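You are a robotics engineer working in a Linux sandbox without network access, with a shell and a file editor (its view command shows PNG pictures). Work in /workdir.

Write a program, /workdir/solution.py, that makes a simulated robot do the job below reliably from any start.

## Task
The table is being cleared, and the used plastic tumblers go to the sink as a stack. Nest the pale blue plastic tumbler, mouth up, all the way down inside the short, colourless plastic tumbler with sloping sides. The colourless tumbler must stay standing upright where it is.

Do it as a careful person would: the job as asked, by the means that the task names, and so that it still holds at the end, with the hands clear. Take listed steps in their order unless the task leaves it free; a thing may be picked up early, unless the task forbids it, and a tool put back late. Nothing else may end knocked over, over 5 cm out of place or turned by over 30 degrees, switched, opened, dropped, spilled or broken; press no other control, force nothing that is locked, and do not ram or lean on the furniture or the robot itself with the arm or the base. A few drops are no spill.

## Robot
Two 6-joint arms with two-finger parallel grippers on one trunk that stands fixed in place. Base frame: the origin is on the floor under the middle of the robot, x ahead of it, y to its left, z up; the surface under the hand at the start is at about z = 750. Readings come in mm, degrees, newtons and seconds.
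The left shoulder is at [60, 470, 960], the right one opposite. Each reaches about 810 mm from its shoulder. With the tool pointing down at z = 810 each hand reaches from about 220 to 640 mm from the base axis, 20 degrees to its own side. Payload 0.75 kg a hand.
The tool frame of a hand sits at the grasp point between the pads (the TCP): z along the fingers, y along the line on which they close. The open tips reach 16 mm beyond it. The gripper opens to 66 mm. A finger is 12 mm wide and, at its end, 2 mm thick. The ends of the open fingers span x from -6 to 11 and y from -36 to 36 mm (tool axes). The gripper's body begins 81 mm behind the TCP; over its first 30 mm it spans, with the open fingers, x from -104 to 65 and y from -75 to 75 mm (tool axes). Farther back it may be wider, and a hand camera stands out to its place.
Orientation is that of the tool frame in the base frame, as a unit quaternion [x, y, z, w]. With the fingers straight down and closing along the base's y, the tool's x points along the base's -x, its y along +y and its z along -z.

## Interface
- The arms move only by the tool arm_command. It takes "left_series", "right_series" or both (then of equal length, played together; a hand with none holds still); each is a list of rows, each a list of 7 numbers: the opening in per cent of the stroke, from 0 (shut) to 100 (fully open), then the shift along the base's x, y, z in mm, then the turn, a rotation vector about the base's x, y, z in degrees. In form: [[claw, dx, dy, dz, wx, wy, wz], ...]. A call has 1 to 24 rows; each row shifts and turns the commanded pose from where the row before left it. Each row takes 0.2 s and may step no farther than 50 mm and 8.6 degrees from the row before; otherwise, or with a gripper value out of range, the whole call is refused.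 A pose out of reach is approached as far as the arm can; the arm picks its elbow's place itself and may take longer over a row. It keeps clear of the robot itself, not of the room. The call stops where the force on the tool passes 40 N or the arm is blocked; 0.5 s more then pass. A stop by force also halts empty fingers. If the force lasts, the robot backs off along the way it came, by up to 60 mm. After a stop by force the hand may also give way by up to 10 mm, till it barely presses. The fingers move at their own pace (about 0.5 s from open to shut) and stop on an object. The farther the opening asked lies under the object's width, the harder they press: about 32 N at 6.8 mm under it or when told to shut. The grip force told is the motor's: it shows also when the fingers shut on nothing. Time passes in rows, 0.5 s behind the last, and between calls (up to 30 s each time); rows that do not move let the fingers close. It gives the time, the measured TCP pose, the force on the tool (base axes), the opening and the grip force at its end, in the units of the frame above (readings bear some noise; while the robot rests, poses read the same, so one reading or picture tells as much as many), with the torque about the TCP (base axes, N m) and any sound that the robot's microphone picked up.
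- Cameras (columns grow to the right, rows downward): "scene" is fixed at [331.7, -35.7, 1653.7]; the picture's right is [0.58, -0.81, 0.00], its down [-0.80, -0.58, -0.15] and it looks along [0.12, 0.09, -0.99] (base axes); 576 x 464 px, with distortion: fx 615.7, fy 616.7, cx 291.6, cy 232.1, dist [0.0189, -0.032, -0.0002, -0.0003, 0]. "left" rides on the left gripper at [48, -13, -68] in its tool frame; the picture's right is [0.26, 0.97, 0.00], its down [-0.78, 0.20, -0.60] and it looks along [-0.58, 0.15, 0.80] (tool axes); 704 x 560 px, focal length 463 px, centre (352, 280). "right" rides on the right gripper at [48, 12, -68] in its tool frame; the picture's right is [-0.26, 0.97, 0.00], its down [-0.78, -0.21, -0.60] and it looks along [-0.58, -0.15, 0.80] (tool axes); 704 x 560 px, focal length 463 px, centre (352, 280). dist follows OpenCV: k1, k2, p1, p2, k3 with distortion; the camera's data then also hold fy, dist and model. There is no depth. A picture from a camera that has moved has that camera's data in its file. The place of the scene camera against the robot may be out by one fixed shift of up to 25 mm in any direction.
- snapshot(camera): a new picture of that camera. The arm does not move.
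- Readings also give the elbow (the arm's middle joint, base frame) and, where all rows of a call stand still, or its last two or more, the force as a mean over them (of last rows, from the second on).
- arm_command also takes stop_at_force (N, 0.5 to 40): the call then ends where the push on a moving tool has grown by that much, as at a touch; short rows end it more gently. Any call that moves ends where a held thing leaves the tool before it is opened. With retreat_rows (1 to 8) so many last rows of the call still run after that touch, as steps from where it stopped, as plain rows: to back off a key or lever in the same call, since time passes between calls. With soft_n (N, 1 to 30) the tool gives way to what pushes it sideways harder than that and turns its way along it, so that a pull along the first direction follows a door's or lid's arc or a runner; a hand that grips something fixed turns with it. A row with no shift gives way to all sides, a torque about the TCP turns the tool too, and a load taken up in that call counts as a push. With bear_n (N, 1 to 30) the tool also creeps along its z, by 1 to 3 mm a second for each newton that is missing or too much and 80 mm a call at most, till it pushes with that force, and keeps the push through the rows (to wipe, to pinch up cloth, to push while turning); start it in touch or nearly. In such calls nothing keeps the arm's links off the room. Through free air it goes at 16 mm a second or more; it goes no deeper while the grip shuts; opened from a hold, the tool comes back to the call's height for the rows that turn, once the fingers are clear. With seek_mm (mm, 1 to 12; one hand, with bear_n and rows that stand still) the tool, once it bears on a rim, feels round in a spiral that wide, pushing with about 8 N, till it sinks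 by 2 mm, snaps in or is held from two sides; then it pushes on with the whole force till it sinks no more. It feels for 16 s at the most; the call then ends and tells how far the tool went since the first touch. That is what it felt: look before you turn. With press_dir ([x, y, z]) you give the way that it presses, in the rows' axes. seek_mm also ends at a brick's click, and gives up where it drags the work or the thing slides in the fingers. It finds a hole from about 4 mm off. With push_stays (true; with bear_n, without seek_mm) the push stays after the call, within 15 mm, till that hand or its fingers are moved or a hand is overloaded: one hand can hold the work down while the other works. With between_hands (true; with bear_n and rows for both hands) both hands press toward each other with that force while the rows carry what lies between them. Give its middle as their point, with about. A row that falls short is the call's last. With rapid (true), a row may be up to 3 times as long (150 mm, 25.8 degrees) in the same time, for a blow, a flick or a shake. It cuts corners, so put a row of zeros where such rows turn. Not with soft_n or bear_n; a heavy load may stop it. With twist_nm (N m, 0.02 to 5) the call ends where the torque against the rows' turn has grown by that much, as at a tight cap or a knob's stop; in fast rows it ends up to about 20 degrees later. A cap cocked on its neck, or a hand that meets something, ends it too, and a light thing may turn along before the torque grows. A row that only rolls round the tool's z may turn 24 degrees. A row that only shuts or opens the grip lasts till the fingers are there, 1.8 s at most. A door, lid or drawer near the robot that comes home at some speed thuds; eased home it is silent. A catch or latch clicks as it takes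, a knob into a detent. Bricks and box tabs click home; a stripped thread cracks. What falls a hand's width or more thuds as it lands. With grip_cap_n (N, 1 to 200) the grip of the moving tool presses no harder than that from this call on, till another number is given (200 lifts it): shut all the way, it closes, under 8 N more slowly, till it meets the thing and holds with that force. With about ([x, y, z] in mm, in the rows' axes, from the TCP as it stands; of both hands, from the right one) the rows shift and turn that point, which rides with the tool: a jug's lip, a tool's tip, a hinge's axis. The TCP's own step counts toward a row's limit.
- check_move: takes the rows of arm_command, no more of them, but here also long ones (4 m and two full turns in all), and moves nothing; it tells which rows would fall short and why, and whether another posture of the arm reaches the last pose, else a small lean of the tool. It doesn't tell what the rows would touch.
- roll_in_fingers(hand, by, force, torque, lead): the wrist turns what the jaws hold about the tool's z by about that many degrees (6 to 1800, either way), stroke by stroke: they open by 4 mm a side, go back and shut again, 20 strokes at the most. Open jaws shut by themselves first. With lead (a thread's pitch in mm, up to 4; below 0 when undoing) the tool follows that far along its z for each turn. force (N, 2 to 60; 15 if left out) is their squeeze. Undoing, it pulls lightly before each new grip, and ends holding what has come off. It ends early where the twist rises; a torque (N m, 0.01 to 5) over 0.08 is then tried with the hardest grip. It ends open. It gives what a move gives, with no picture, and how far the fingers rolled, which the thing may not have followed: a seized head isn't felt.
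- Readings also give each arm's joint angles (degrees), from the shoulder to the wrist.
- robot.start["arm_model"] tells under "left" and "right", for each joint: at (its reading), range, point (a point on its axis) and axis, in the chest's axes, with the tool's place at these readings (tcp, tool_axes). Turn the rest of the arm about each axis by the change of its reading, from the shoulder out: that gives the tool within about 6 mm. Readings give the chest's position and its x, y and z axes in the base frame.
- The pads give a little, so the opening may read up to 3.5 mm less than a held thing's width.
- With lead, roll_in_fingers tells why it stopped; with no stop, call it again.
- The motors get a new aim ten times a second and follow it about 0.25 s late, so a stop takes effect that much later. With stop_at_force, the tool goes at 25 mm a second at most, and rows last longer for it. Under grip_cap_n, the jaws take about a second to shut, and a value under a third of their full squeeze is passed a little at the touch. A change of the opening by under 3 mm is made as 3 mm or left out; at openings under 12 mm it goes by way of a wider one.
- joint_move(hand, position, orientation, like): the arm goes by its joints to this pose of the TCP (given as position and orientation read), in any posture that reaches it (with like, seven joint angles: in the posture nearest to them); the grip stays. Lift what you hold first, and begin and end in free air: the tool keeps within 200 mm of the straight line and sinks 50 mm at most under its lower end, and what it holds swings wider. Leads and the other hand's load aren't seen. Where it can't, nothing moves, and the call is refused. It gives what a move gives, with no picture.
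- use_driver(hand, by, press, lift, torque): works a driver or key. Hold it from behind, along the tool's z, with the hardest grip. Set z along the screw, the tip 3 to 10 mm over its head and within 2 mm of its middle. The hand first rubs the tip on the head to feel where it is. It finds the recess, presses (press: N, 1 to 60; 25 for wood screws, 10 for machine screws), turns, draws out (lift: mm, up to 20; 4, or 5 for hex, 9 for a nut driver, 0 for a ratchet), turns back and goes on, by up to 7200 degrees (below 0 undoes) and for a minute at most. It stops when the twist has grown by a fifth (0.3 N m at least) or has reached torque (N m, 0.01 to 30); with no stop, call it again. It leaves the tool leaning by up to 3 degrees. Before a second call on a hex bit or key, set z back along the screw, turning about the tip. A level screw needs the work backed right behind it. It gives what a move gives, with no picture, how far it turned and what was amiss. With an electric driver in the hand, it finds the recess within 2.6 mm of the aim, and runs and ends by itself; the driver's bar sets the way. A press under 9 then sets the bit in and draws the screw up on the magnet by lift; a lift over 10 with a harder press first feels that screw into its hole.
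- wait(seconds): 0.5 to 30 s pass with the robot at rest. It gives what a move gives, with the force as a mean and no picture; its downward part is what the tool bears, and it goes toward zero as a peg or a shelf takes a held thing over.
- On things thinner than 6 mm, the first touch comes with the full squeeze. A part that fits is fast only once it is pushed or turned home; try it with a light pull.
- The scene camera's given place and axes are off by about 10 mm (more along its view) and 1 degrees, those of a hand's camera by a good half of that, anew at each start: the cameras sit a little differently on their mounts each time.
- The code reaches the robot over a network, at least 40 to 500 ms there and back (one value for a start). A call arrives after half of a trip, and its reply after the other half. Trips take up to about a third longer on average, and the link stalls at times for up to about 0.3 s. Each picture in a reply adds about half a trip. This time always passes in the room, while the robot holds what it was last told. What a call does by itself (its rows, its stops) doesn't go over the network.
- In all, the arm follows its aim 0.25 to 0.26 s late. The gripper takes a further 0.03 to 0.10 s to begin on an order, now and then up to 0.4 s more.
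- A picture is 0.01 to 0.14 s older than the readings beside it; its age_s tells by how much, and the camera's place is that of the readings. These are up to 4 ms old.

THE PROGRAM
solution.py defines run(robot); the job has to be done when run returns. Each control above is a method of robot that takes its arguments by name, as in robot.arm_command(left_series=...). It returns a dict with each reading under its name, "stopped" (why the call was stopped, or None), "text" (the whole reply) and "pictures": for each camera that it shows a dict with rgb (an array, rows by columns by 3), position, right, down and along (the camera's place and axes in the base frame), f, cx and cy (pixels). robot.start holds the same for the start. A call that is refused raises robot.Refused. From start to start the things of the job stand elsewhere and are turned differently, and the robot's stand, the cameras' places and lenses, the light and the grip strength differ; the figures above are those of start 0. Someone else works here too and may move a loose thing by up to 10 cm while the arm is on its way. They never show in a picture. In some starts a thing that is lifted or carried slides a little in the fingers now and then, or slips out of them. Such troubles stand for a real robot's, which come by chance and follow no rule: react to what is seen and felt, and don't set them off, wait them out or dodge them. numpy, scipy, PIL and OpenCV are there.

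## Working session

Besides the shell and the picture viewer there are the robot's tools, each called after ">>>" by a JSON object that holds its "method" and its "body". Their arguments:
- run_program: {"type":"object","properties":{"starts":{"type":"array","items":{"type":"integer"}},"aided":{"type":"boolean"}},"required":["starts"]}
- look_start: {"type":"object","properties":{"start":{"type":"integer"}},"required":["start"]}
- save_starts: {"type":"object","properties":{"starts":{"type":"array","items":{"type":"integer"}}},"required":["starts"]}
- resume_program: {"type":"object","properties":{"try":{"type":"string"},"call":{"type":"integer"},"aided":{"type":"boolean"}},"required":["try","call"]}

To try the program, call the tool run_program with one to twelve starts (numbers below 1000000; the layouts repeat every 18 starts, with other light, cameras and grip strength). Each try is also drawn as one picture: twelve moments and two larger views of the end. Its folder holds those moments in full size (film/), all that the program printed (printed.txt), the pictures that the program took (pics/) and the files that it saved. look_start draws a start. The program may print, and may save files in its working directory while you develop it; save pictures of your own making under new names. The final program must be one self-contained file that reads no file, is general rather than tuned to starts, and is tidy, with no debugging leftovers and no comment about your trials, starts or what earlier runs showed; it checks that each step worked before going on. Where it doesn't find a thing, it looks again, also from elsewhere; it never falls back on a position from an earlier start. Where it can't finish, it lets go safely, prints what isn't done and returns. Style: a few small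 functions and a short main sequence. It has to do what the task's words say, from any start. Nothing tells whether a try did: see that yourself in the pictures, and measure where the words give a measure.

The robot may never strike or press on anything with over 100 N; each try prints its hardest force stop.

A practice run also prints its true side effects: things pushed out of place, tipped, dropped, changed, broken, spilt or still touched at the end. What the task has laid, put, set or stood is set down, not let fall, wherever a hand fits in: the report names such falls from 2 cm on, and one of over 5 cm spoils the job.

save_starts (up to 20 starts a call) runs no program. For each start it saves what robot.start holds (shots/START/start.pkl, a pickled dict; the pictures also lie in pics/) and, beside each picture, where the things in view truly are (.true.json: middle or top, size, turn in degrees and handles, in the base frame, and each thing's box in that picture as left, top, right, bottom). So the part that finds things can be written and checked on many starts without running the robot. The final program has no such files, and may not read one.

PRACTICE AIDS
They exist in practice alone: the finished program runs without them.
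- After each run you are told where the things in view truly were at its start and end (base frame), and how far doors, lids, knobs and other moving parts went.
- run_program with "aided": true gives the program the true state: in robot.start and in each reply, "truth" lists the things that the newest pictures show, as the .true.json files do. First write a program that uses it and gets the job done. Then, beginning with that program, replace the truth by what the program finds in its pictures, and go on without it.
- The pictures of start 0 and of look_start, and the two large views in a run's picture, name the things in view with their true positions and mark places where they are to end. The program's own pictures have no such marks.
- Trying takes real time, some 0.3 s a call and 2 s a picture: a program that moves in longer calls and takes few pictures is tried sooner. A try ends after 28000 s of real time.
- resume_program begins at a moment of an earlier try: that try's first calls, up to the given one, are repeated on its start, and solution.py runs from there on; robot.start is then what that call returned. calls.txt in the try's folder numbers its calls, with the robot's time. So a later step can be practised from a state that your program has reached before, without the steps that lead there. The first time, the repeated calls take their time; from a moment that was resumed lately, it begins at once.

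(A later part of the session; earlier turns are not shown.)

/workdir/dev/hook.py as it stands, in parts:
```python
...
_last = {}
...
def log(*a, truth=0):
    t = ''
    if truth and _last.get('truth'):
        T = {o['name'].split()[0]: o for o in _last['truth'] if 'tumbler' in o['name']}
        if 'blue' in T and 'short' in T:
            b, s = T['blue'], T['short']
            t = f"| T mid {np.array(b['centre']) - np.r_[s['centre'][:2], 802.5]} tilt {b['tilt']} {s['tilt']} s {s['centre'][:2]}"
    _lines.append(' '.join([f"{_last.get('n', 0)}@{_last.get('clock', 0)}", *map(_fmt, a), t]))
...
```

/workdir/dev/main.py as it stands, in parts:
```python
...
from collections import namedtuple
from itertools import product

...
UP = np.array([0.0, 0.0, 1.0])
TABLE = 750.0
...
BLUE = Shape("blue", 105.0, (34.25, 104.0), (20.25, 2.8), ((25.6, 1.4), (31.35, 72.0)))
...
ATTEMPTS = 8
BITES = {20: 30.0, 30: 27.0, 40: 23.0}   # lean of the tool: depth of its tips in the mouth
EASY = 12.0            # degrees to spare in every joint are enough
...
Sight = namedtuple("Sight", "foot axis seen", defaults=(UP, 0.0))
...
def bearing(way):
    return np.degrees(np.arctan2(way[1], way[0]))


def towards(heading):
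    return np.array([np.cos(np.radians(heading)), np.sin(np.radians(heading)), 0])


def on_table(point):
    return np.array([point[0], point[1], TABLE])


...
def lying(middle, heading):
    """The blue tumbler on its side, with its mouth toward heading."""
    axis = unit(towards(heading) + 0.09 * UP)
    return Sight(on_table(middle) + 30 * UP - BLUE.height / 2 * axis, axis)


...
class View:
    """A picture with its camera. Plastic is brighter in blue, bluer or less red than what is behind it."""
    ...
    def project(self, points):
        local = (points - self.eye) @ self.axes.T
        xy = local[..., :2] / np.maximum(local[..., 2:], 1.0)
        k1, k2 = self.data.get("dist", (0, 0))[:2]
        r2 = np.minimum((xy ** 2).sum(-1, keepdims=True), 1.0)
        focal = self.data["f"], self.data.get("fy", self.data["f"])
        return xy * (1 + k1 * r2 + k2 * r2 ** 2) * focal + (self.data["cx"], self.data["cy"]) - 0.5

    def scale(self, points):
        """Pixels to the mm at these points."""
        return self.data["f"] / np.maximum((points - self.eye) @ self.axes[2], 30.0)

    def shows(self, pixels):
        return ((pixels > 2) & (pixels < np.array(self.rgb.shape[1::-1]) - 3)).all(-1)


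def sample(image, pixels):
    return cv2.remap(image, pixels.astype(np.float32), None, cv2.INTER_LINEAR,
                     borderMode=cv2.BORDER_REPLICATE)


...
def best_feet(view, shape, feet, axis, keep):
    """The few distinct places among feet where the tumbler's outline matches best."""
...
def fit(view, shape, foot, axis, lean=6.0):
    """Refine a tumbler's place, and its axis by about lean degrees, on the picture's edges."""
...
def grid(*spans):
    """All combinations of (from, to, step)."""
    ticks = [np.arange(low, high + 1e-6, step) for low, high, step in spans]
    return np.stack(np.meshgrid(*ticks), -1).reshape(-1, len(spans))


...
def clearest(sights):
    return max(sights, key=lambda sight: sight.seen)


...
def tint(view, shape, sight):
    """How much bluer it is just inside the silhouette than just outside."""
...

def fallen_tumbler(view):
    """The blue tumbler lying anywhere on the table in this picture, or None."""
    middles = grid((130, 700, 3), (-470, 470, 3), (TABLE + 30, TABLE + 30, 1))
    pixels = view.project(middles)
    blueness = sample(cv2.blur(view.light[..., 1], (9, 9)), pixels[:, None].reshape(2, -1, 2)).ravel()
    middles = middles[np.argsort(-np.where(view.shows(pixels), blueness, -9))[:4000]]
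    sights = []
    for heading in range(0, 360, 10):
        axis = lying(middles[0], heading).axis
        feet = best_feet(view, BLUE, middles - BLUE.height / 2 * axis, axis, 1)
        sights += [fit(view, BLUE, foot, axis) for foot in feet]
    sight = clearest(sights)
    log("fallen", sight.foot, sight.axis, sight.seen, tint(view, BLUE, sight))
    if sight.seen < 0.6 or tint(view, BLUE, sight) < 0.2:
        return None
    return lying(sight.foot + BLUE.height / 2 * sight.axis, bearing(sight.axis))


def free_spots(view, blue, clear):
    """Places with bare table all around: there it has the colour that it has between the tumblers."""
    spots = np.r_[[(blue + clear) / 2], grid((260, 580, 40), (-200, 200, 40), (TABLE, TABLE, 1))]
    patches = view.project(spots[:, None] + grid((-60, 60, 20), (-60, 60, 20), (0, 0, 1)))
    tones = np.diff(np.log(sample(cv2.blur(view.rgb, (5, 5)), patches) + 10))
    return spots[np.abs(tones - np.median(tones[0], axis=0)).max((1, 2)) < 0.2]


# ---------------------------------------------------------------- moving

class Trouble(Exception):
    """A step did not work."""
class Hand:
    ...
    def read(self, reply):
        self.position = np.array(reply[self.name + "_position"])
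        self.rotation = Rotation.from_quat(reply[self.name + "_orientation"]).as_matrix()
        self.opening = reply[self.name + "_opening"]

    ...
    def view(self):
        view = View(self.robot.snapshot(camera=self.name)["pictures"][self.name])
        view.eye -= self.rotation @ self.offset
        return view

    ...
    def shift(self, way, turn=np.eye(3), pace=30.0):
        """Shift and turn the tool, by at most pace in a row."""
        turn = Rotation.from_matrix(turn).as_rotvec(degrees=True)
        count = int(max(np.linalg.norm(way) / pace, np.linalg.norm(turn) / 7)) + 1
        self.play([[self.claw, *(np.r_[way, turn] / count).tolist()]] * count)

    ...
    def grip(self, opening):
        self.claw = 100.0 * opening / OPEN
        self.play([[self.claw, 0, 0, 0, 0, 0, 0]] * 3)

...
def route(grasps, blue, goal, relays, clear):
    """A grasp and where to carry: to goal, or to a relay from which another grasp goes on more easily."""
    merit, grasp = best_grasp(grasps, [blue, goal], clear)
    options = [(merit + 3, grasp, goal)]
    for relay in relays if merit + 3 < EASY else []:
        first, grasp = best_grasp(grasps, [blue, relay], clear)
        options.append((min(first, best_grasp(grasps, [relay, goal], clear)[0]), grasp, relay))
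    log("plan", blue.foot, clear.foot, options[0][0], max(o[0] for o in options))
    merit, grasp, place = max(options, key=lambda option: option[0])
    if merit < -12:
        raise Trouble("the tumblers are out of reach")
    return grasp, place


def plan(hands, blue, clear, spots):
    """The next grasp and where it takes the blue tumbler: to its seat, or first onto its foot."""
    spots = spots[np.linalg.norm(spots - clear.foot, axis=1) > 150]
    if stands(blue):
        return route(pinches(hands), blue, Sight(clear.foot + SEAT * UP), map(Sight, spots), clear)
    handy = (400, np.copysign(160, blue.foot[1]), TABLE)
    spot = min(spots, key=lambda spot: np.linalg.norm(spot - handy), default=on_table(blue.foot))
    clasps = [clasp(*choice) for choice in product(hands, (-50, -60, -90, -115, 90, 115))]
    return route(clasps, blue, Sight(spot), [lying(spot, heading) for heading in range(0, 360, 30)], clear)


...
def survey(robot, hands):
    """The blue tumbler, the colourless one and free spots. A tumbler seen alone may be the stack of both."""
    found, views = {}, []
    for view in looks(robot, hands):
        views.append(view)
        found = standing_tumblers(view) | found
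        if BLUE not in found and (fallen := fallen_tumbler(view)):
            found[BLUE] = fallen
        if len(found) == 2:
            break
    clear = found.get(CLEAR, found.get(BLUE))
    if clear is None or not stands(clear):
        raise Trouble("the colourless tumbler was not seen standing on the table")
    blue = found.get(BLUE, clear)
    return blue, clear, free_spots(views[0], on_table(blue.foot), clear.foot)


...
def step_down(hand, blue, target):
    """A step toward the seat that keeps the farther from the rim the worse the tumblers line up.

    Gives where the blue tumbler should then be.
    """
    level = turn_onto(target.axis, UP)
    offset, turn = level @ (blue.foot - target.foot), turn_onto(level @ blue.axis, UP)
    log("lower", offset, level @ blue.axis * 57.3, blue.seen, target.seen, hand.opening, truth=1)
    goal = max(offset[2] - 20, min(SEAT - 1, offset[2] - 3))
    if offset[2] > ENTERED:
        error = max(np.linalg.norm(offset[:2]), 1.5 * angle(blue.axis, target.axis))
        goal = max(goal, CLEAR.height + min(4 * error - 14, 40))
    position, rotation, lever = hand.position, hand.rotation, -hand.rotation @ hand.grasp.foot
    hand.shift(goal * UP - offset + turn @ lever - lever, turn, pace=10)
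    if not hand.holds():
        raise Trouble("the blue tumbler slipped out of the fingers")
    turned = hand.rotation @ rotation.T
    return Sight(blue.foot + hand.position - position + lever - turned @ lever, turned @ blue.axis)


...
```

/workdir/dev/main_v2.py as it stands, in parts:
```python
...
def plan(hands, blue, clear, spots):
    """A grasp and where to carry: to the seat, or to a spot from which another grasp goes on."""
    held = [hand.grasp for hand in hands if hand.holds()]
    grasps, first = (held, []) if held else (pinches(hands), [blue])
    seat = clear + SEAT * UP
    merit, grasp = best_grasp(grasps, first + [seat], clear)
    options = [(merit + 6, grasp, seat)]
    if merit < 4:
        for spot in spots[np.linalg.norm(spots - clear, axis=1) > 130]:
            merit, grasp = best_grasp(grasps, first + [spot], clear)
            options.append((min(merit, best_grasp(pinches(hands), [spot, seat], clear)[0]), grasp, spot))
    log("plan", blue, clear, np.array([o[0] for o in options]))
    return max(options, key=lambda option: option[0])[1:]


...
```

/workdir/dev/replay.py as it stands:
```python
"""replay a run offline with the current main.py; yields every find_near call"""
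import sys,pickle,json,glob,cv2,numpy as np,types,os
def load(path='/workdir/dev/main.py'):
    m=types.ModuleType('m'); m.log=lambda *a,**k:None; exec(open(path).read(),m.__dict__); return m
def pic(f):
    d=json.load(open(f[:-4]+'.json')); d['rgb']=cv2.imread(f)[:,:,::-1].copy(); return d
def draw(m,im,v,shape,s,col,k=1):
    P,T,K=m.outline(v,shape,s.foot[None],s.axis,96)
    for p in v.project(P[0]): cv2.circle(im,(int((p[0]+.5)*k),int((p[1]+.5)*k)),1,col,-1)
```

View /workdir/v/a.jpg

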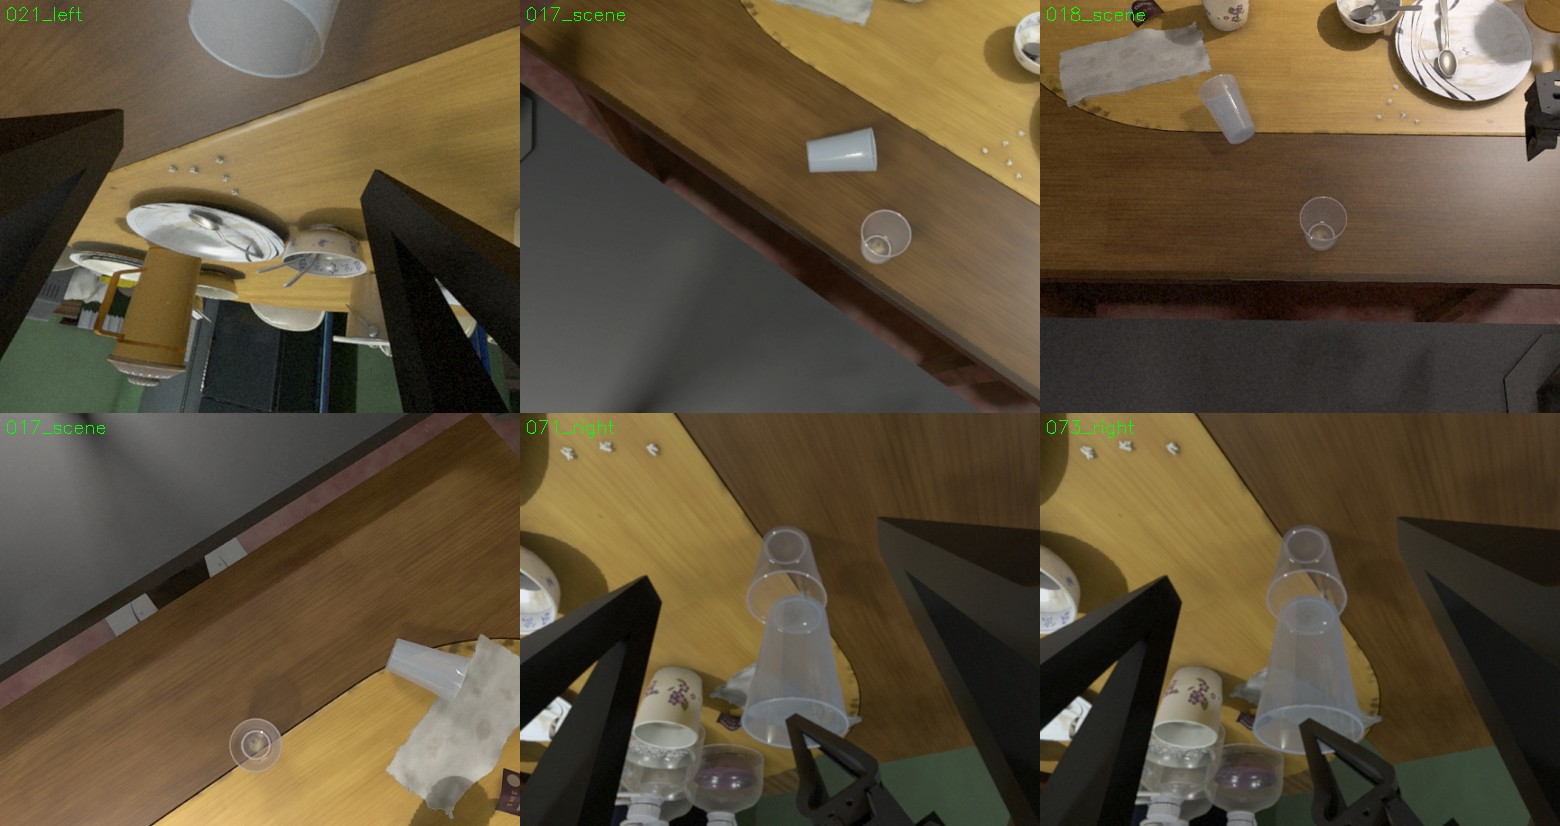

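```bash
cd /workdir && python3 - <<'E'
s=open('dev/main.py').read()
old=s[s.index("def fallen_tumbler(view):"):s.index("# ---------------------------------------------------------------- moving")]
new='''def fallen_tumbler(view):
    """The blue tumbler lying on the table, or None. It is sought where the picture is bluer than around."""
    middles = grid((130, 700, 4), (-470, 470, 4), (30, 30, 1)) + TABLE * UP
    middles = middles[view.shows(view.project(middles))][:30000]
    size = int(25 * np.median(view.scale(middles)))
    bluer = cv2.blur(view.light[..., 1], (size, size)) - cv2.blur(view.light[..., 1], (4 * size, 4 * size))
    middles = middles[np.argsort(sample(bluer, view.project(middles)[None])[0])[-3000:]]
    sights = []
    for heading in range(0, 360, 10):
        axis = lying(middles[0], heading).axis
        feet = best_feet(view, BLUE, middles - BLUE.height / 2 * axis, axis, 2)
        sights += [fit(view, BLUE, foot, axis) for foot in feet]
    sight = clearest([sight for sight in sights if tint(view, BLUE, sight) > 0] + [Sight(middles[0])])
    log("fallen", sight.foot, sight.axis, sight.seen, tint(view, BLUE, sight))
    if sight.seen < 0.6:
        return None
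    return lying(sight.foot + BLUE.height / 2 * sight.axis, bearing(sight.axis))


def free_spots(view):
    """Places in front of the robot with bare wood of one colour all around."""
    spots = grid((260, 580, 40), (-200, 200, 40), (TABLE, TABLE, 1))
    patches = view.project(spots[:, None] + grid((-60, 60, 20), (-60, 60, 20), (0, 0, 1)))
    tones = np.diff(np.log(sample(cv2.blur(view.rgb, (5, 5)), patches) + 10))
    usual = np.median(tones, axis=1)
    return spots[(usual.max(1) < -0.13) & (np.abs(tones - usual[:, None]).max((1, 2)) < 0.2)]


'''
s=s.replace(old,new)
s=s.replace("free_spots(views[0], on_table(blue.foot), clear.foot)","free_spots(views[0])")
s=s.replace("(-50, -60, -90, -115, 90, 115)","(-50, -60, -75, 105, 120)")
s=s.replace("""    hand.shift(goal * UP - offset + turn @ lever - lever, turn, pace=10)
""","""    with suppress(Trouble):   # joint friction can pass for a touch; the next picture tells
        hand.shift(goal * UP - offset + turn @ lever - lever, turn, pace=10)
""")
s=s.replace("from itertools import product","from contextlib import suppress\nfrom itertools import product")
s=s.replace("if merit < -12:","if merit + grasp.cost < -5:")
s=s.replace("BITES = {20: 30.0, 30: 27.0, 40: 23.0}","BITES = {20: 30.0, 30: 27.0, 40: 23.0, 50: 18.0}")
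open('dev/main.py','w').write(s)
E
cat > dev/t10.py <<'E'
import sys; sys.path.insert(0,'/workdir/dev')
from replay import *
np.set_printoptions(precision=2,suppress=True,linewidth=200)
m=load(); ims=[]
for k in range(58):
    v=m.View(pic(f'/workdir/shots/{k}/pics/000_scene.png')); S=m.free_spots(v)
    print(k,k%18,len(S),S[:,0].min() if len(S) else '',end=' | ')
    if k<20:
        im=(255*(v.data['rgb'][:,:,::-1]/255.)**.7).astype(np.uint8).copy()
        for p in v.project(S): cv2.circle(im,tuple(int(x) for x in p),4,(0,255,0),-1)
        ims.append(cv2.resize(im,(320,258),interpolation=cv2.INTER_AREA))
cv2.imwrite('/workdir/v/a.jpg',np.vstack([np.hstack(ims[i:i+5]) for i in range(0,20,5)]),[1,90])
E
python3 dev/t10.py; python3 - <<'E'
import sys; sys.path.insert(0,'/workdir/dev')
from replay import *
import time
np.set_printoptions(precision=2,suppress=True,linewidth=200)
m=load(); m.log=print
print()
for f in ['011_start3114/pics/024_scene','016_start11/pics/017_scene','016_start12/pics/018_scene','016_start15/pics/017_scene','016_start2/pics/018_scene','016_start8/pics/017_scene','016_start12/pics/021_left','016_start12/pics/025_right','016_start15/pics/020_left']:
    v=m.View(pic(f'/workdir/runs/{f}.png')); t=time.time()
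    m.fallen_tumbler(v); print('   ',f,round(time.time()-t,1))
E
```

```text
0 0 15 380.0 | 1 1 0  | 2 2 28 380.0 | 3 3 18 260.0 | 4 4 25 260.0 | 5 5 9 340.0 | 6 6 12 260.0 | 7 7 16 300.0 | 8 8 43 300.0 | 9 9 11 300.0 | 10 10 24 340.0 | 11 11 8 460.0 | 12 12 11 340.0 | 13 13 34 260.0 | 14 14 17 260.0 | 15 15 20 300.0 | 16 16 22 380.0 | 17 17 11 340.0 | 18 0 19 380.0 | 19 1 5 460.0 | 20 2 18 380.0 | 21 3 31 260.0 | 22 4 16 300.0 | 23 5 7 340.0 | 24 6 23 260.0 | 25 7 19 340.0 | 26 8 14 420.0 | 27 9 14 300.0 | 28 10 20 380.0 | 29 11 62 340.0 | 30 12 21 340.0 | 31 13 21 340.0 | 32 14 29 260.0 | 33 15 18 300.0 | 34 16 24 300.0 | 35 17 23 340.0 | 36 0 26 380.0 | 37 1 15 340.0 | 38 2 23 380.0 | 39 3 13 260.0 | 40 4 13 380.0 | 41 5 8 300.0 | 42 6 19 260.0 | 43 7 16 340.0 | 44 8 28 380.0 | 45 9 13 260.0 | 46 10 34 380.0 | 47 11 1 340.0 | 48 12 18 260.0 | 49 13 27 340.0 | 50 14 23 260.0 | 51 15 16 300.0 | 52 16 11 380.0 | 53 17 19 340.0 | 54 0 23 380.0 | 55 1 3 460.0 | 56 2 29 380.0 | 57 3 14 260.0 | 
fallen [520.33 247.9  815.81] [0.36 0.93 0.09] 0.7715378576366559 0.57691634
    011_start3114/pics/024_scene 7.5
fallen [371.53  39.5  792.81] [ 0.65 -0.75  0.09] 0.7348695365611814 0.53469896
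    016_start11/pics/017_scene 6.6
fallen [497.91  33.67 759.46] [0.87 0.48 0.07] 0.7953237572842221 0.33070362
    016_start12/pics/018_scene 6.3
fallen [468.17 158.45 801.54] [0.84 0.54 0.11] 0.6560528470998849 0.07555461
    016_start15/pics/017_scene 7.3
fallen [398.22 172.08 776.23] [0.39 0.91 0.12] 0.7699680453851362 0.44158483
    016_start2/pics/018_scene 7.1
fallen [401.79 266.15 791.8 ] [0.26 0.96 0.11] 0.8042770948632708 0.6384239
    016_start8/pics/017_scene 7.9
fallen [504.16   8.39 753.37] [0.88 0.47 0.08] 0.805516484538673 0.1280849
    016_start12/pics/021_left 8.3
fallen [500.4  -32.47 773.72] [0.88 0.47 0.1 ] 0.4659461926459994 0.37827587
    016_start12/pics/025_right 7.3
fallen [446.5  180.62 775.56] [0.88 0.46 0.07] 0.5972677848635811 0.02625823
    016_start15/pics/020_left 8.0
```

View /workdir/v/a.jpg

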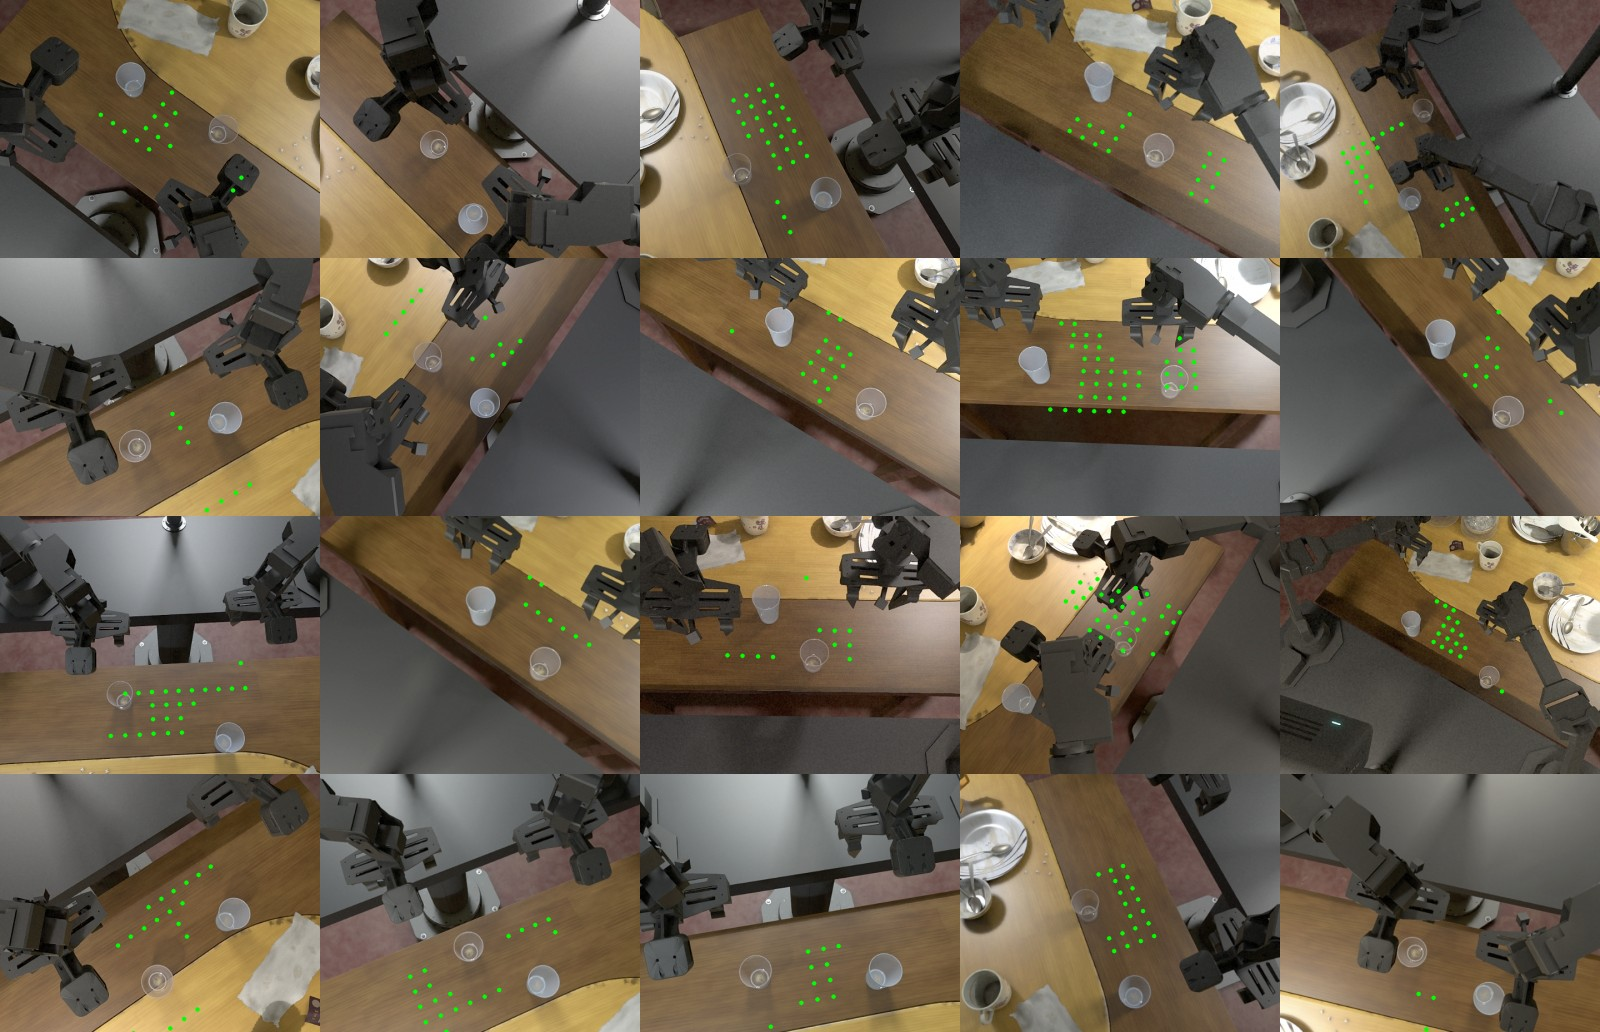

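```bash
cd /workdir && python3 - <<'E'
s=open('dev/main.py').read()
old=s[s.index("    tones = np.diff(np.log(sample("):s.index("# ---------------------------------------------------------------- moving")]
new='''    colours = np.log(sample(cv2.blur(view.rgb, (5, 5)), patches) + 10)
    usual = np.median(colours, axis=1, keepdims=True)
    even = (np.abs(colours - usual).max((1, 2)) < 0.33) & (np.abs(np.diff(colours - usual)).max((1, 2)) < 0.2)
    return spots[even & (np.diff(usual).max((1, 2)) < -0.13)]


'''
s=s.replace(old,new)
open('dev/main.py','w').write(s)
E
sed -i 's/if k<20:/if k in (3,4,6,8,9,13,14,21,24,29,31,32,39,42,45,48,50,57,26,44):/' dev/t10.py; python3 dev/t10.py
```

```text
0 0 10 380.0 | 1 1 0  | 2 2 28 380.0 | 3 3 6 340.0 | 4 4 12 340.0 | 5 5 9 340.0 | 6 6 6 340.0 | 7 7 9 380.0 | 8 8 15 380.0 | 9 9 4 380.0 | 10 10 13 420.0 | 11 11 5 460.0 | 12 12 8 340.0 | 13 13 0  | 14 14 7 340.0 | 15 15 12 340.0 | 16 16 22 380.0 | 17 17 7 340.0 | 18 0 19 380.0 | 19 1 2 460.0 | 20 2 13 380.0 | 21 3 5 340.0 | 22 4 13 340.0 | 23 5 4 340.0 | 24 6 9 260.0 | 25 7 10 380.0 | 26 8 13 420.0 | 27 9 8 340.0 | 28 10 13 380.0 | 29 11 61 340.0 | 30 12 17 340.0 | 31 13 14 340.0 | 32 14 14 340.0 | 33 15 8 340.0 | 34 16 14 380.0 | 35 17 13 340.0 | 36 0 23 380.0 | 37 1 12 340.0 | 38 2 23 380.0 | 39 3 3 340.0 | 40 4 11 380.0 | 41 5 6 580.0 | 42 6 8 340.0 | 43 7 10 380.0 | 44 8 18 380.0 | 45 9 5 380.0 | 46 10 28 380.0 | 47 11 0  | 48 12 14 340.0 | 49 13 15 340.0 | 50 14 8 340.0 | 51 15 9 340.0 | 52 16 8 380.0 | 53 17 12 340.0 | 54 0 21 380.0 | 55 1 2 460.0 | 56 2 28 380.0 | 57 3 2 340.0 | 
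```

View /workdir/v/a.jpg

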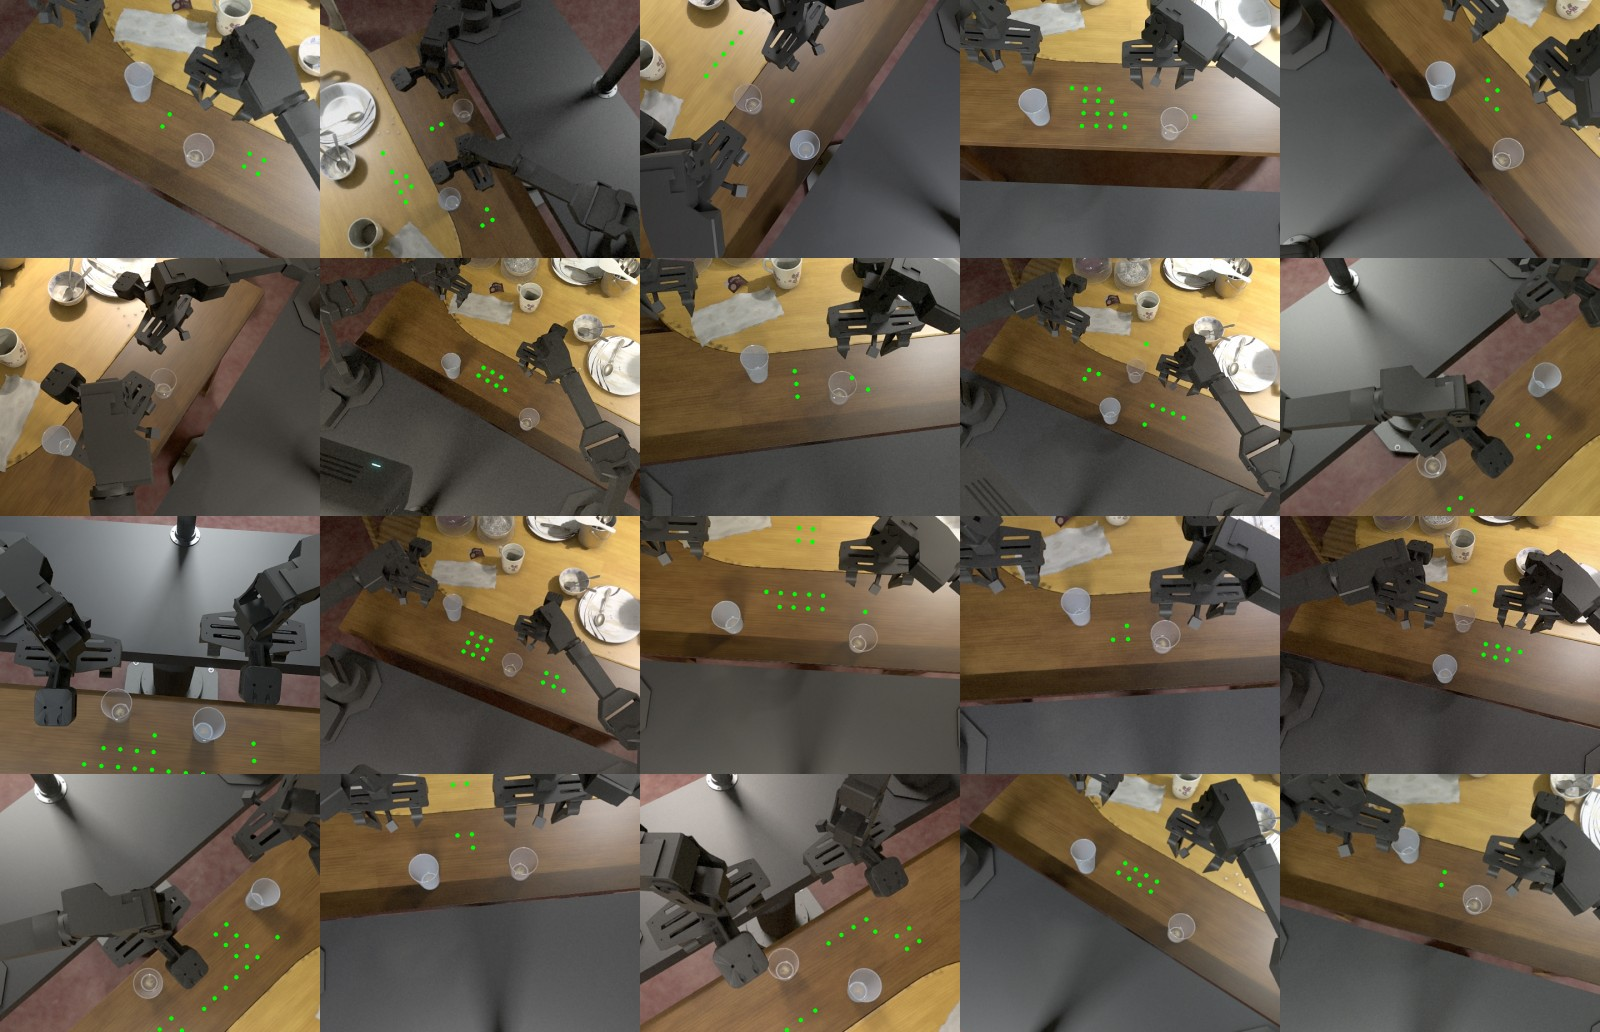

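```bash
cd /workdir && python3 - <<'E'
s=open('dev/main.py').read()
s=s.replace("return spots[even & (np.diff(usual).max((1, 2)) < -0.13)]","return spots[even & (np.diff(usual).max((1, 2)) < -0.13) & view.shows(patches).all(1)]")
s=s.replace("middles = middles[view.shows(view.project(middles))][:30000]\n","middles = middles[view.shows(view.project(middles))]\n    columns, rows = view.project(middles).round().astype(int).T\n")
s=s.replace("np.argsort(sample(bluer, view.project(middles)[None])[0])[-3000:]","np.argsort(bluer[rows, columns])[-3000:]")
s=s.replace("axis=1) > 150]","axis=1) > 130]")
open('dev/main.py','w').write(s)
E
cat > dev/drop.py <<'E'


_carry = carry
_state = {}
def carry(hand, position, rotation):
    """dev: let go during the first carry"""
    if _state: return _carry(hand, position, rotation)
    _state['done'] = 1
    rng = np.random.default_rng(int(abs(hand.position[0] * 1000)))
    hand.shift(rng.uniform(80, 125) * UP)
    way = (position - hand.position) * (1, 1, 0) * rng.uniform(0, 0.45)
    turn = Rotation.from_rotvec(towards(rng.uniform(0, 360)) * rng.uniform(22, 32), degrees=True).as_matrix()
    hand.shift(way, turn)
    hand.grip(30); hand.robot.wait(seconds=1)
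    log("dropped")
    raise Trouble("dropped on purpose")
_survey = survey
def survey(robot, hands):
    try: return _survey(robot, hands)
    finally:
        t = [o for o in _last.get('truth') or [] if o['name'].startswith('blue pl')]
        log("truly", t and (t[0]['centre'], t[0].get('tilt')))
E
cat dev/main.py dev/drop.py dev/hook.py > solution.py
```

```text
(no output)
```

>>> {"method": "run_program", "body": {"starts": [0,1,4,5,6,7,9,10,11,12,13,17], "aided": true}}

```text
start 0: the program ran to its end; ended at 190 s after 110 calls; force stops 0; side effects: none; picture: runs/017_start0/film.png
truly, at the start (base frame, mm): blue plastic tumbler middle [510.0, 181.0, 803.0], turned -12.0 degrees; short plastic tumbler middle [543.0, -73.0, 793.0], turned 19.0 degrees; rice crumb middle [607.0, -232.0, 753.0], turned 120.0 degrees; rice crumb middle [612.0, -276.0, 753.0], turned -90.0 degrees; rice crumb middle [600.0, -298.0, 753.0], turned 50.0 degrees; rice crumb middle [640.0, -252.0, 753.0], turned -20.0 degrees
truly, at the end (base frame, mm): blue plastic tumbler middle [542.0, -72.0, 835.0], turned 116.0 degrees; short plastic tumbler middle [542.0, -72.0, 793.0], turned 16.0 degrees; rice crumb middle [600.0, -298.0, 753.0], turned 50.0 degrees
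Trouble: dropped on purpose.
Done: the blue tumbler sits all the way down in the colourless one.

start 1: the program ran to its end; ended at 177 s after 99 calls; force stops 0; side effects: none; picture: runs/017_start1/film.png
truly, at the start (base frame, mm): blue plastic tumbler middle [417.0, 146.0, 803.0], turned -169.0 degrees; short plastic tumbler middle [355.0, -50.0, 793.0], turned -179.0 degrees
truly, at the end (base frame, mm): blue plastic tumbler middle [355.0, -51.0, 836.0], turned -133.0 degrees; short plastic tumbler middle [355.0, -51.0, 793.0], turned -179.0 degrees; rice crumb middle [550.0, -248.0, 753.0], turned 50.0 degrees; rice crumb middle [562.0, -226.0, 753.0], turned -90.0 degrees; rice crumb middle [557.0, -182.0, 753.0], turned 120.0 degrees
Trouble: dropped on purpose.
Done: the blue tumbler sits all the way down in the colourless one.

start 4: the program ran to its end; ended at 138 s after 75 calls; force stops 0; side effects: beaker tipped; beaker is still touched; picture: runs/017_start4/film.png
truly, at the start (base frame, mm): blue plastic tumbler middle [450.0, 86.0, 803.0], turned -68.0 degrees; short plastic tumbler middle [268.0, -171.0, 793.0], turned -80.0 degrees; rice crumb middle [507.0, -232.0, 753.0], turned 120.0 degrees; dish rag middle [619.0, 214.0, 753.0], its own corners [[520.0, 320.0, 754.0], [602.0, 72.0, 754.0], [712.0, 109.0, 755.0], [634.0, 354.0, 753.0]], 99% lying open; rice crumb middle [512.0, -276.0, 753.0], turned -90.0 degrees; rice crumb middle [500.0, -298.0, 753.0], turned 50.0 degrees; rice crumb middle [540.0, -252.0, 753.0], turned -20.0 degrees; rice crumb middle [572.0, -264.0, 753.0], turned -170.0 degrees; flower mug middle [734.0, 64.0, 798.0], turned 73.0 degrees
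truly, at the end (base frame, mm): blue plastic tumbler middle [436.0, 22.0, 1012.0], turned -162.0 degrees; short plastic tumbler middle [268.0, -171.0, 793.0], turned -80.0 degrees; dish rag middle [619.0, 214.0, 753.0], its own corners [[520.0, 320.0, 754.0], [602.0, 72.0, 754.0], [712.0, 109.0, 755.0], [634.0, 354.0, 753.0]], 99% lying open; flower mug middle [734.0, 64.0, 798.0], turned 73.0 degrees; rice crumb middle [500.0, -298.0, 753.0], turned 50.0 degrees; rice crumb middle [512.0, -276.0, 753.0], turned -90.0 degrees; rice crumb middle [572.0, -264.0, 753.0], turned -170.0 degrees; dirty teaspoon middle [713.0, -246.0, 790.0], turned -104.0 degrees; blue pattern bowl middle [728.0, -215.0, 776.0], turned -90.0 degrees
Trouble: dropped on purpose.
Trouble: a move of the left hand was refused: it found no way there; nothing moved.
Trouble: a move of the left hand was refused: it found no way there; nothing moved.
Trouble: the blue tumbler is not where it was seen.
Trouble: a move of the left hand was refused: it found no way there; nothing moved.
Trouble: a move of the left hand was refused: it found no way there; nothing moved.
Trouble: a move of the left hand was refused: it found no way there; nothing moved.
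Trouble: a move of the left hand was refused: it found no way there; nothing moved.
Trouble: a move of the left hand was refused: it found no way there; nothing moved.
Trouble: the blue tumbler is not where it was seen.
Trouble: a move of the left hand was refused: it found no way there; nothing moved.
Trouble: the blue tumbler is not where it was seen.
Trouble: a move of the left hand was refused: it found no way there; nothing moved.
Trouble: the blue tumbler is not where it was seen.
Trouble: a move of the left hand was refused: it found no way there; nothing moved.
Not done: the blue tumbler is not seen to sit all the way down in the colourless one.

start 5: the program ran to its end; ended at 245 s after 148 calls; force stops 0; side effects: none; picture: runs/017_start5/film.png
truly, at the start (base frame, mm): blue plastic tumbler middle [427.0, 51.0, 803.0], turned -108.0 degrees; short plastic tumbler middle [384.0, -155.0, 793.0], turned -66.0 degrees; rice crumb middle [557.0, -182.0, 753.0], turned 120.0 degrees; rice crumb middle [550.0, -248.0, 753.0], turned 50.0 degrees; rice crumb middle [562.0, -226.0, 753.0], turned -90.0 degrees; rice crumb middle [590.0, -202.0, 753.0], turned -20.0 degrees
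truly, at the end (base frame, mm): blue plastic tumbler middle [384.0, -155.0, 835.0], turned 86.0 degrees; short plastic tumbler middle [384.0, -155.0, 793.0], turned -66.0 degrees; rice crumb middle [550.0, -248.0, 753.0], turned 50.0 degrees; rice crumb middle [562.0, -226.0, 753.0], turned -90.0 degrees
Trouble: dropped on purpose.
Trouble: a move of the left hand was refused: it found no way there; nothing moved.
Trouble: a move of the left hand was refused: it found no way there; nothing moved.
Trouble: a move of the left hand was refused: it found no way there; nothing moved.
Trouble: a move of the left hand was refused: it found no way there; nothing moved.
Trouble: the blue tumbler is not where it was seen.
Trouble: a move of the left hand was refused: it found no way there; nothing moved.
Done: the blue tumbler sits all the way down in the colourless one.

start 6: the program ran to its end; ended at 229 s after 197 calls; force stops 0; side effects: beaker tipped; picture: runs/017_start6/film.png
truly, at the start (base frame, mm): blue plastic tumbler middle [246.0, 44.0, 803.0], turned 94.0 degrees; short plastic tumbler middle [434.0, 26.0, 793.0], turned 171.0 degrees; rice crumb middle [507.0, -182.0, 753.0], turned 120.0 degrees; rice crumb middle [512.0, -226.0, 753.0], turned -90.0 degrees; rice crumb middle [500.0, -248.0, 753.0], turned 50.0 degrees; rice crumb middle [540.0, -202.0, 753.0], turned -20.0 degrees; rice crumb middle [572.0, -214.0, 753.0], turned -170.0 degrees
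truly, at the end (base frame, mm): blue plastic tumbler middle [284.0, 76.0, 780.0], turned 38.0 degrees; short plastic tumbler middle [434.0, 26.0, 793.0], turned 171.0 degrees; rice crumb middle [500.0, -248.0, 753.0], turned 50.0 degrees; rice crumb middle [512.0, -226.0, 753.0], turned -90.0 degrees; rice crumb middle [540.0, -202.0, 753.0], turned -20.0 degrees; rice crumb middle [572.0, -214.0, 753.0], turned -170.0 degrees
Trouble: dropped on purpose.
Trouble: the fingers did not get to the blue tumbler.
Trouble: the fingers did not get to the blue tumbler.
Trouble: the fingers did not get to the blue tumbler.
Trouble: the fingers did not get to the blue tumbler.
Trouble: the fingers did not get to the blue tumbler.
Trouble: the fingers did not get to the blue tumbler.
Trouble: the fingers did not get to the blue tumbler.
Not done: the blue tumbler is not seen to sit all the way down in the colourless one.

start 7: the program ran to its end; ended at 200 s after 100 calls; force stops 0; side effects: none; picture: runs/017_start7/film.png
truly, at the start (base frame, mm): blue plastic tumbler middle [382.0, 50.0, 803.0], turned -135.0 degrees; short plastic tumbler middle [321.0, -245.0, 793.0], turned 49.0 degrees; rice crumb middle [550.0, -298.0, 753.0], turned 50.0 degrees; rice crumb middle [562.0, -276.0, 753.0], turned -90.0 degrees; rice crumb middle [557.0, -232.0, 753.0], turned 120.0 degrees; rice crumb middle [590.0, -252.0, 753.0], turned -20.0 degrees; rice crumb middle [622.0, -264.0, 753.0], turned -170.0 degrees; dish rag middle [669.0, 214.0, 753.0], its own corners [[570.0, 320.0, 754.0], [652.0, 72.0, 754.0], [762.0, 109.0, 755.0], [684.0, 354.0, 753.0]], 99% lying open
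truly, at the end (base frame, mm): blue plastic tumbler middle [320.0, -243.0, 835.0], turned 44.0 degrees; short plastic tumbler middle [320.0, -243.0, 793.0], turned 49.0 degrees; rice crumb middle [550.0, -298.0, 753.0], turned 50.0 degrees; rice crumb middle [562.0, -276.0, 753.0], turned -90.0 degrees; rice crumb middle [557.0, -232.0, 753.0], turned 120.0 degrees; rice crumb middle [590.0, -252.0, 753.0], turned -20.0 degrees
Trouble: dropped on purpose.
Done: the blue tumbler sits all the way down in the colourless one.

start 9: the program ran to its end; ended at 331 s after 195 calls; force stops 0; side effects: beaker tipped; picture: runs/017_start9/film.png
truly, at the start (base frame, mm): blue plastic tumbler middle [278.0, 130.0, 803.0], turned -117.0 degrees; short plastic tumbler middle [280.0, -112.0, 793.0], turned 73.0 degrees; rice crumb middle [507.0, -182.0, 753.0], turned 120.0 degrees; rice crumb middle [512.0, -226.0, 753.0], turned -90.0 degrees; rice crumb middle [500.0, -248.0, 753.0], turned 50.0 degrees; rice crumb middle [540.0, -202.0, 753.0], turned -20.0 degrees; rice crumb middle [572.0, -214.0, 753.0], turned -170.0 degrees; dish rag middle [619.0, 264.0, 753.0], its own corners [[520.0, 370.0, 754.0], [602.0, 122.0, 754.0], [712.0, 159.0, 755.0], [634.0, 404.0, 753.0]], 99% lying open
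truly, at the end (base frame, mm): blue plastic tumbler middle [227.0, -19.0, 780.0], turned -40.0 degrees; short plastic tumbler middle [280.0, -112.0, 793.0], turned 73.0 degrees; rice crumb middle [500.0, -248.0, 753.0], turned 50.0 degrees; rice crumb middle [512.0, -226.0, 753.0], turned -90.0 degrees; rice crumb middle [507.0, -182.0, 753.0], turned 120.0 degrees; rice crumb middle [540.0, -202.0, 753.0], turned -20.0 degrees; rice crumb middle [572.0, -214.0, 753.0], turned -170.0 degrees
Trouble: dropped on purpose.
Trouble: the fingers did not get to the blue tumbler.
Trouble: the fingers did not get to the blue tumbler.
Trouble: the fingers did not get to the blue tumbler.
Trouble: the fingers did not get to the blue tumbler.
Trouble: the fingers did not get to the blue tumbler.
Trouble: the fingers did not get to the blue tumbler.
Trouble: the fingers did not get to the blue tumbler.
Not done: the blue tumbler is not seen to sit all the way down in the colourless one.

start 10: the program ran to its end; ended at 274 s after 62 calls; force stops 0; side effects: beaker tipped; picture: runs/017_start10/film.png
truly, at the start (base frame, mm): blue plastic tumbler middle [550.0, 90.0, 803.0], turned -145.0 degrees; short plastic tumbler middle [419.0, -188.0, 793.0], turned -105.0 degrees; rice crumb middle [607.0, -232.0, 753.0], turned 120.0 degrees; rice crumb middle [600.0, -298.0, 753.0], turned 50.0 degrees; rice crumb middle [612.0, -276.0, 753.0], turned -90.0 degrees; rice crumb middle [640.0, -252.0, 753.0], turned -20.0 degrees; rice crumb middle [672.0, -264.0, 753.0], turned -170.0 degrees
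truly, at the end (base frame, mm): blue plastic tumbler middle [634.0, -12.0, 780.0], turned -140.0 degrees; short plastic tumbler middle [419.0, -188.0, 793.0], turned -105.0 degrees; rice crumb middle [600.0, -298.0, 753.0], turned 50.0 degrees
Trouble: dropped on purpose.
Trouble: the tumblers are out of reach.
Trouble: the tumblers are out of reach.
Trouble: the tumblers are out of reach.
Trouble: the tumblers are out of reach.
Trouble: the tumblers are out of reach.
Trouble: the tumblers are out of reach.
Trouble: the tumblers are out of reach.
Not done: the blue tumbler is not seen to sit all the way down in the colourless one.

start 11: the program ran to its end; ended at 167 s after 99 calls; force stops 0; side effects: none; picture: runs/017_start11/film.png
truly, at the start (base frame, mm): blue plastic tumbler middle [340.0, 79.0, 803.0], turned -17.0 degrees; short plastic tumbler middle [308.0, -131.0, 793.0], turned 130.0 degrees; rice crumb middle [557.0, -182.0, 753.0], turned 120.0 degrees; rice crumb middle [550.0, -248.0, 753.0], turned 50.0 degrees; rice crumb middle [562.0, -226.0, 753.0], turned -90.0 degrees; rice crumb middle [590.0, -202.0, 753.0], turned -20.0 degrees; rice crumb middle [622.0, -214.0, 753.0], turned -170.0 degrees; dirty spoon middle [730.0, -311.0, 766.0], turned 0.0 degrees
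truly, at the end (base frame, mm): blue plastic tumbler middle [307.0, -131.0, 835.0], turned -47.0 degrees; short plastic tumbler middle [307.0, -131.0, 793.0], turned 130.0 degrees; rice crumb middle [550.0, -248.0, 753.0], turned 50.0 degrees; rice crumb middle [562.0, -226.0, 753.0], turned -90.0 degrees; rice crumb middle [557.0, -182.0, 753.0], turned 120.0 degrees
Trouble: dropped on purpose.
Done: the blue tumbler sits all the way down in the colourless one.

start 12: the program ran to its end; ended at 357 s after 171 calls; force stops 0; side effects: beaker tipped; picture: runs/017_start12/film.png
truly, at the start (base frame, mm): blue plastic tumbler middle [469.0, -7.0, 803.0], turned -82.0 degrees; short plastic tumbler middle [331.0, -129.0, 793.0], turned 2.0 degrees; rice crumb middle [557.0, -232.0, 753.0], turned 120.0 degrees; rice crumb middle [550.0, -298.0, 753.0], turned 50.0 degrees; rice crumb middle [562.0, -276.0, 753.0], turned -90.0 degrees; rice crumb middle [590.0, -252.0, 753.0], turned -20.0 degrees; rice crumb middle [622.0, -264.0, 753.0], turned -170.0 degrees
truly, at the end (base frame, mm): blue plastic tumbler middle [437.0, -104.0, 779.0], turned -179.0 degrees; short plastic tumbler middle [331.0, -133.0, 793.0], turned -6.0 degrees; rice crumb middle [550.0, -298.0, 753.0], turned 50.0 degrees; rice crumb middle [562.0, -276.0, 753.0], turned -90.0 degrees; rice crumb middle [590.0, -252.0, 753.0], turned -20.0 degrees
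Trouble: dropped on purpose.
Trouble: the blue tumbler is not where it was seen.
Trouble: the blue tumbler is not where it was seen.
Trouble: a move of the right hand was refused: it found no way there; nothing moved.
Trouble: a move of the right hand was refused: it found no way there; nothing moved.
Trouble: a move of the right hand was refused: it found no way there; nothing moved.
Trouble: a move of the right hand was refused: it found no way there; nothing moved.
Trouble: a move of the right hand was refused: it found no way there; nothing moved.
Not done: the blue tumbler is not seen to sit all the way down in the colourless one.

start 13: the program ran to its end; ended at 124 s after 80 calls; force stops 0; side effects: none; picture: runs/017_start13/film.png
truly, at the start (base frame, mm): blue plastic tumbler middle [474.0, 275.0, 803.0], turned -90.0 degrees; short plastic tumbler middle [344.0, -8.0, 793.0], turned -7.0 degrees; rice crumb middle [557.0, -132.0, 753.0], turned 120.0 degrees; rice crumb middle [562.0, -176.0, 753.0], turned -90.0 degrees; rice crumb middle [550.0, -198.0, 753.0], turned 50.0 degrees; rice crumb middle [590.0, -152.0, 753.0], turned -20.0 degrees; rice crumb middle [622.0, -164.0, 753.0], turned -170.0 degrees
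truly, at the end (base frame, mm): blue plastic tumbler middle [344.0, -8.0, 835.0], turned 47.0 degrees; short plastic tumbler middle [344.0, -8.0, 793.0], turned -8.0 degrees
Trouble: dropped on purpose.
Done: the blue tumbler sits all the way down in the colourless one.

start 17: the program ran to its end; ended at 88 s after 58 calls; force stops 0; side effects: none; picture: runs/017_start17/film.png
truly, at the start (base frame, mm): blue plastic tumbler middle [447.0, 63.0, 803.0], turned -125.0 degrees; short plastic tumbler middle [396.0, -213.0, 793.0], turned 150.0 degrees; rice crumb middle [550.0, -248.0, 753.0], turned 50.0 degrees; rice crumb middle [562.0, -226.0, 753.0], turned -90.0 degrees; rice crumb middle [557.0, -182.0, 753.0], turned 120.0 degrees; rice crumb middle [590.0, -202.0, 753.0], turned -20.0 degrees; rice crumb middle [622.0, -214.0, 753.0], turned -170.0 degrees
truly, at the end (base frame, mm): blue plastic tumbler middle [395.0, -212.0, 835.0], turned -134.0 degrees; short plastic tumbler middle [394.0, -211.0, 793.0], turned 157.0 degrees; rice crumb middle [550.0, -248.0, 753.0], turned 50.0 degrees; rice crumb middle [562.0, -226.0, 753.0], turned -90.0 degrees; rice crumb middle [557.0, -182.0, 753.0], turned 120.0 degrees
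Trouble: dropped on purpose.
Done: the blue tumbler sits all the way down in the colourless one.
```

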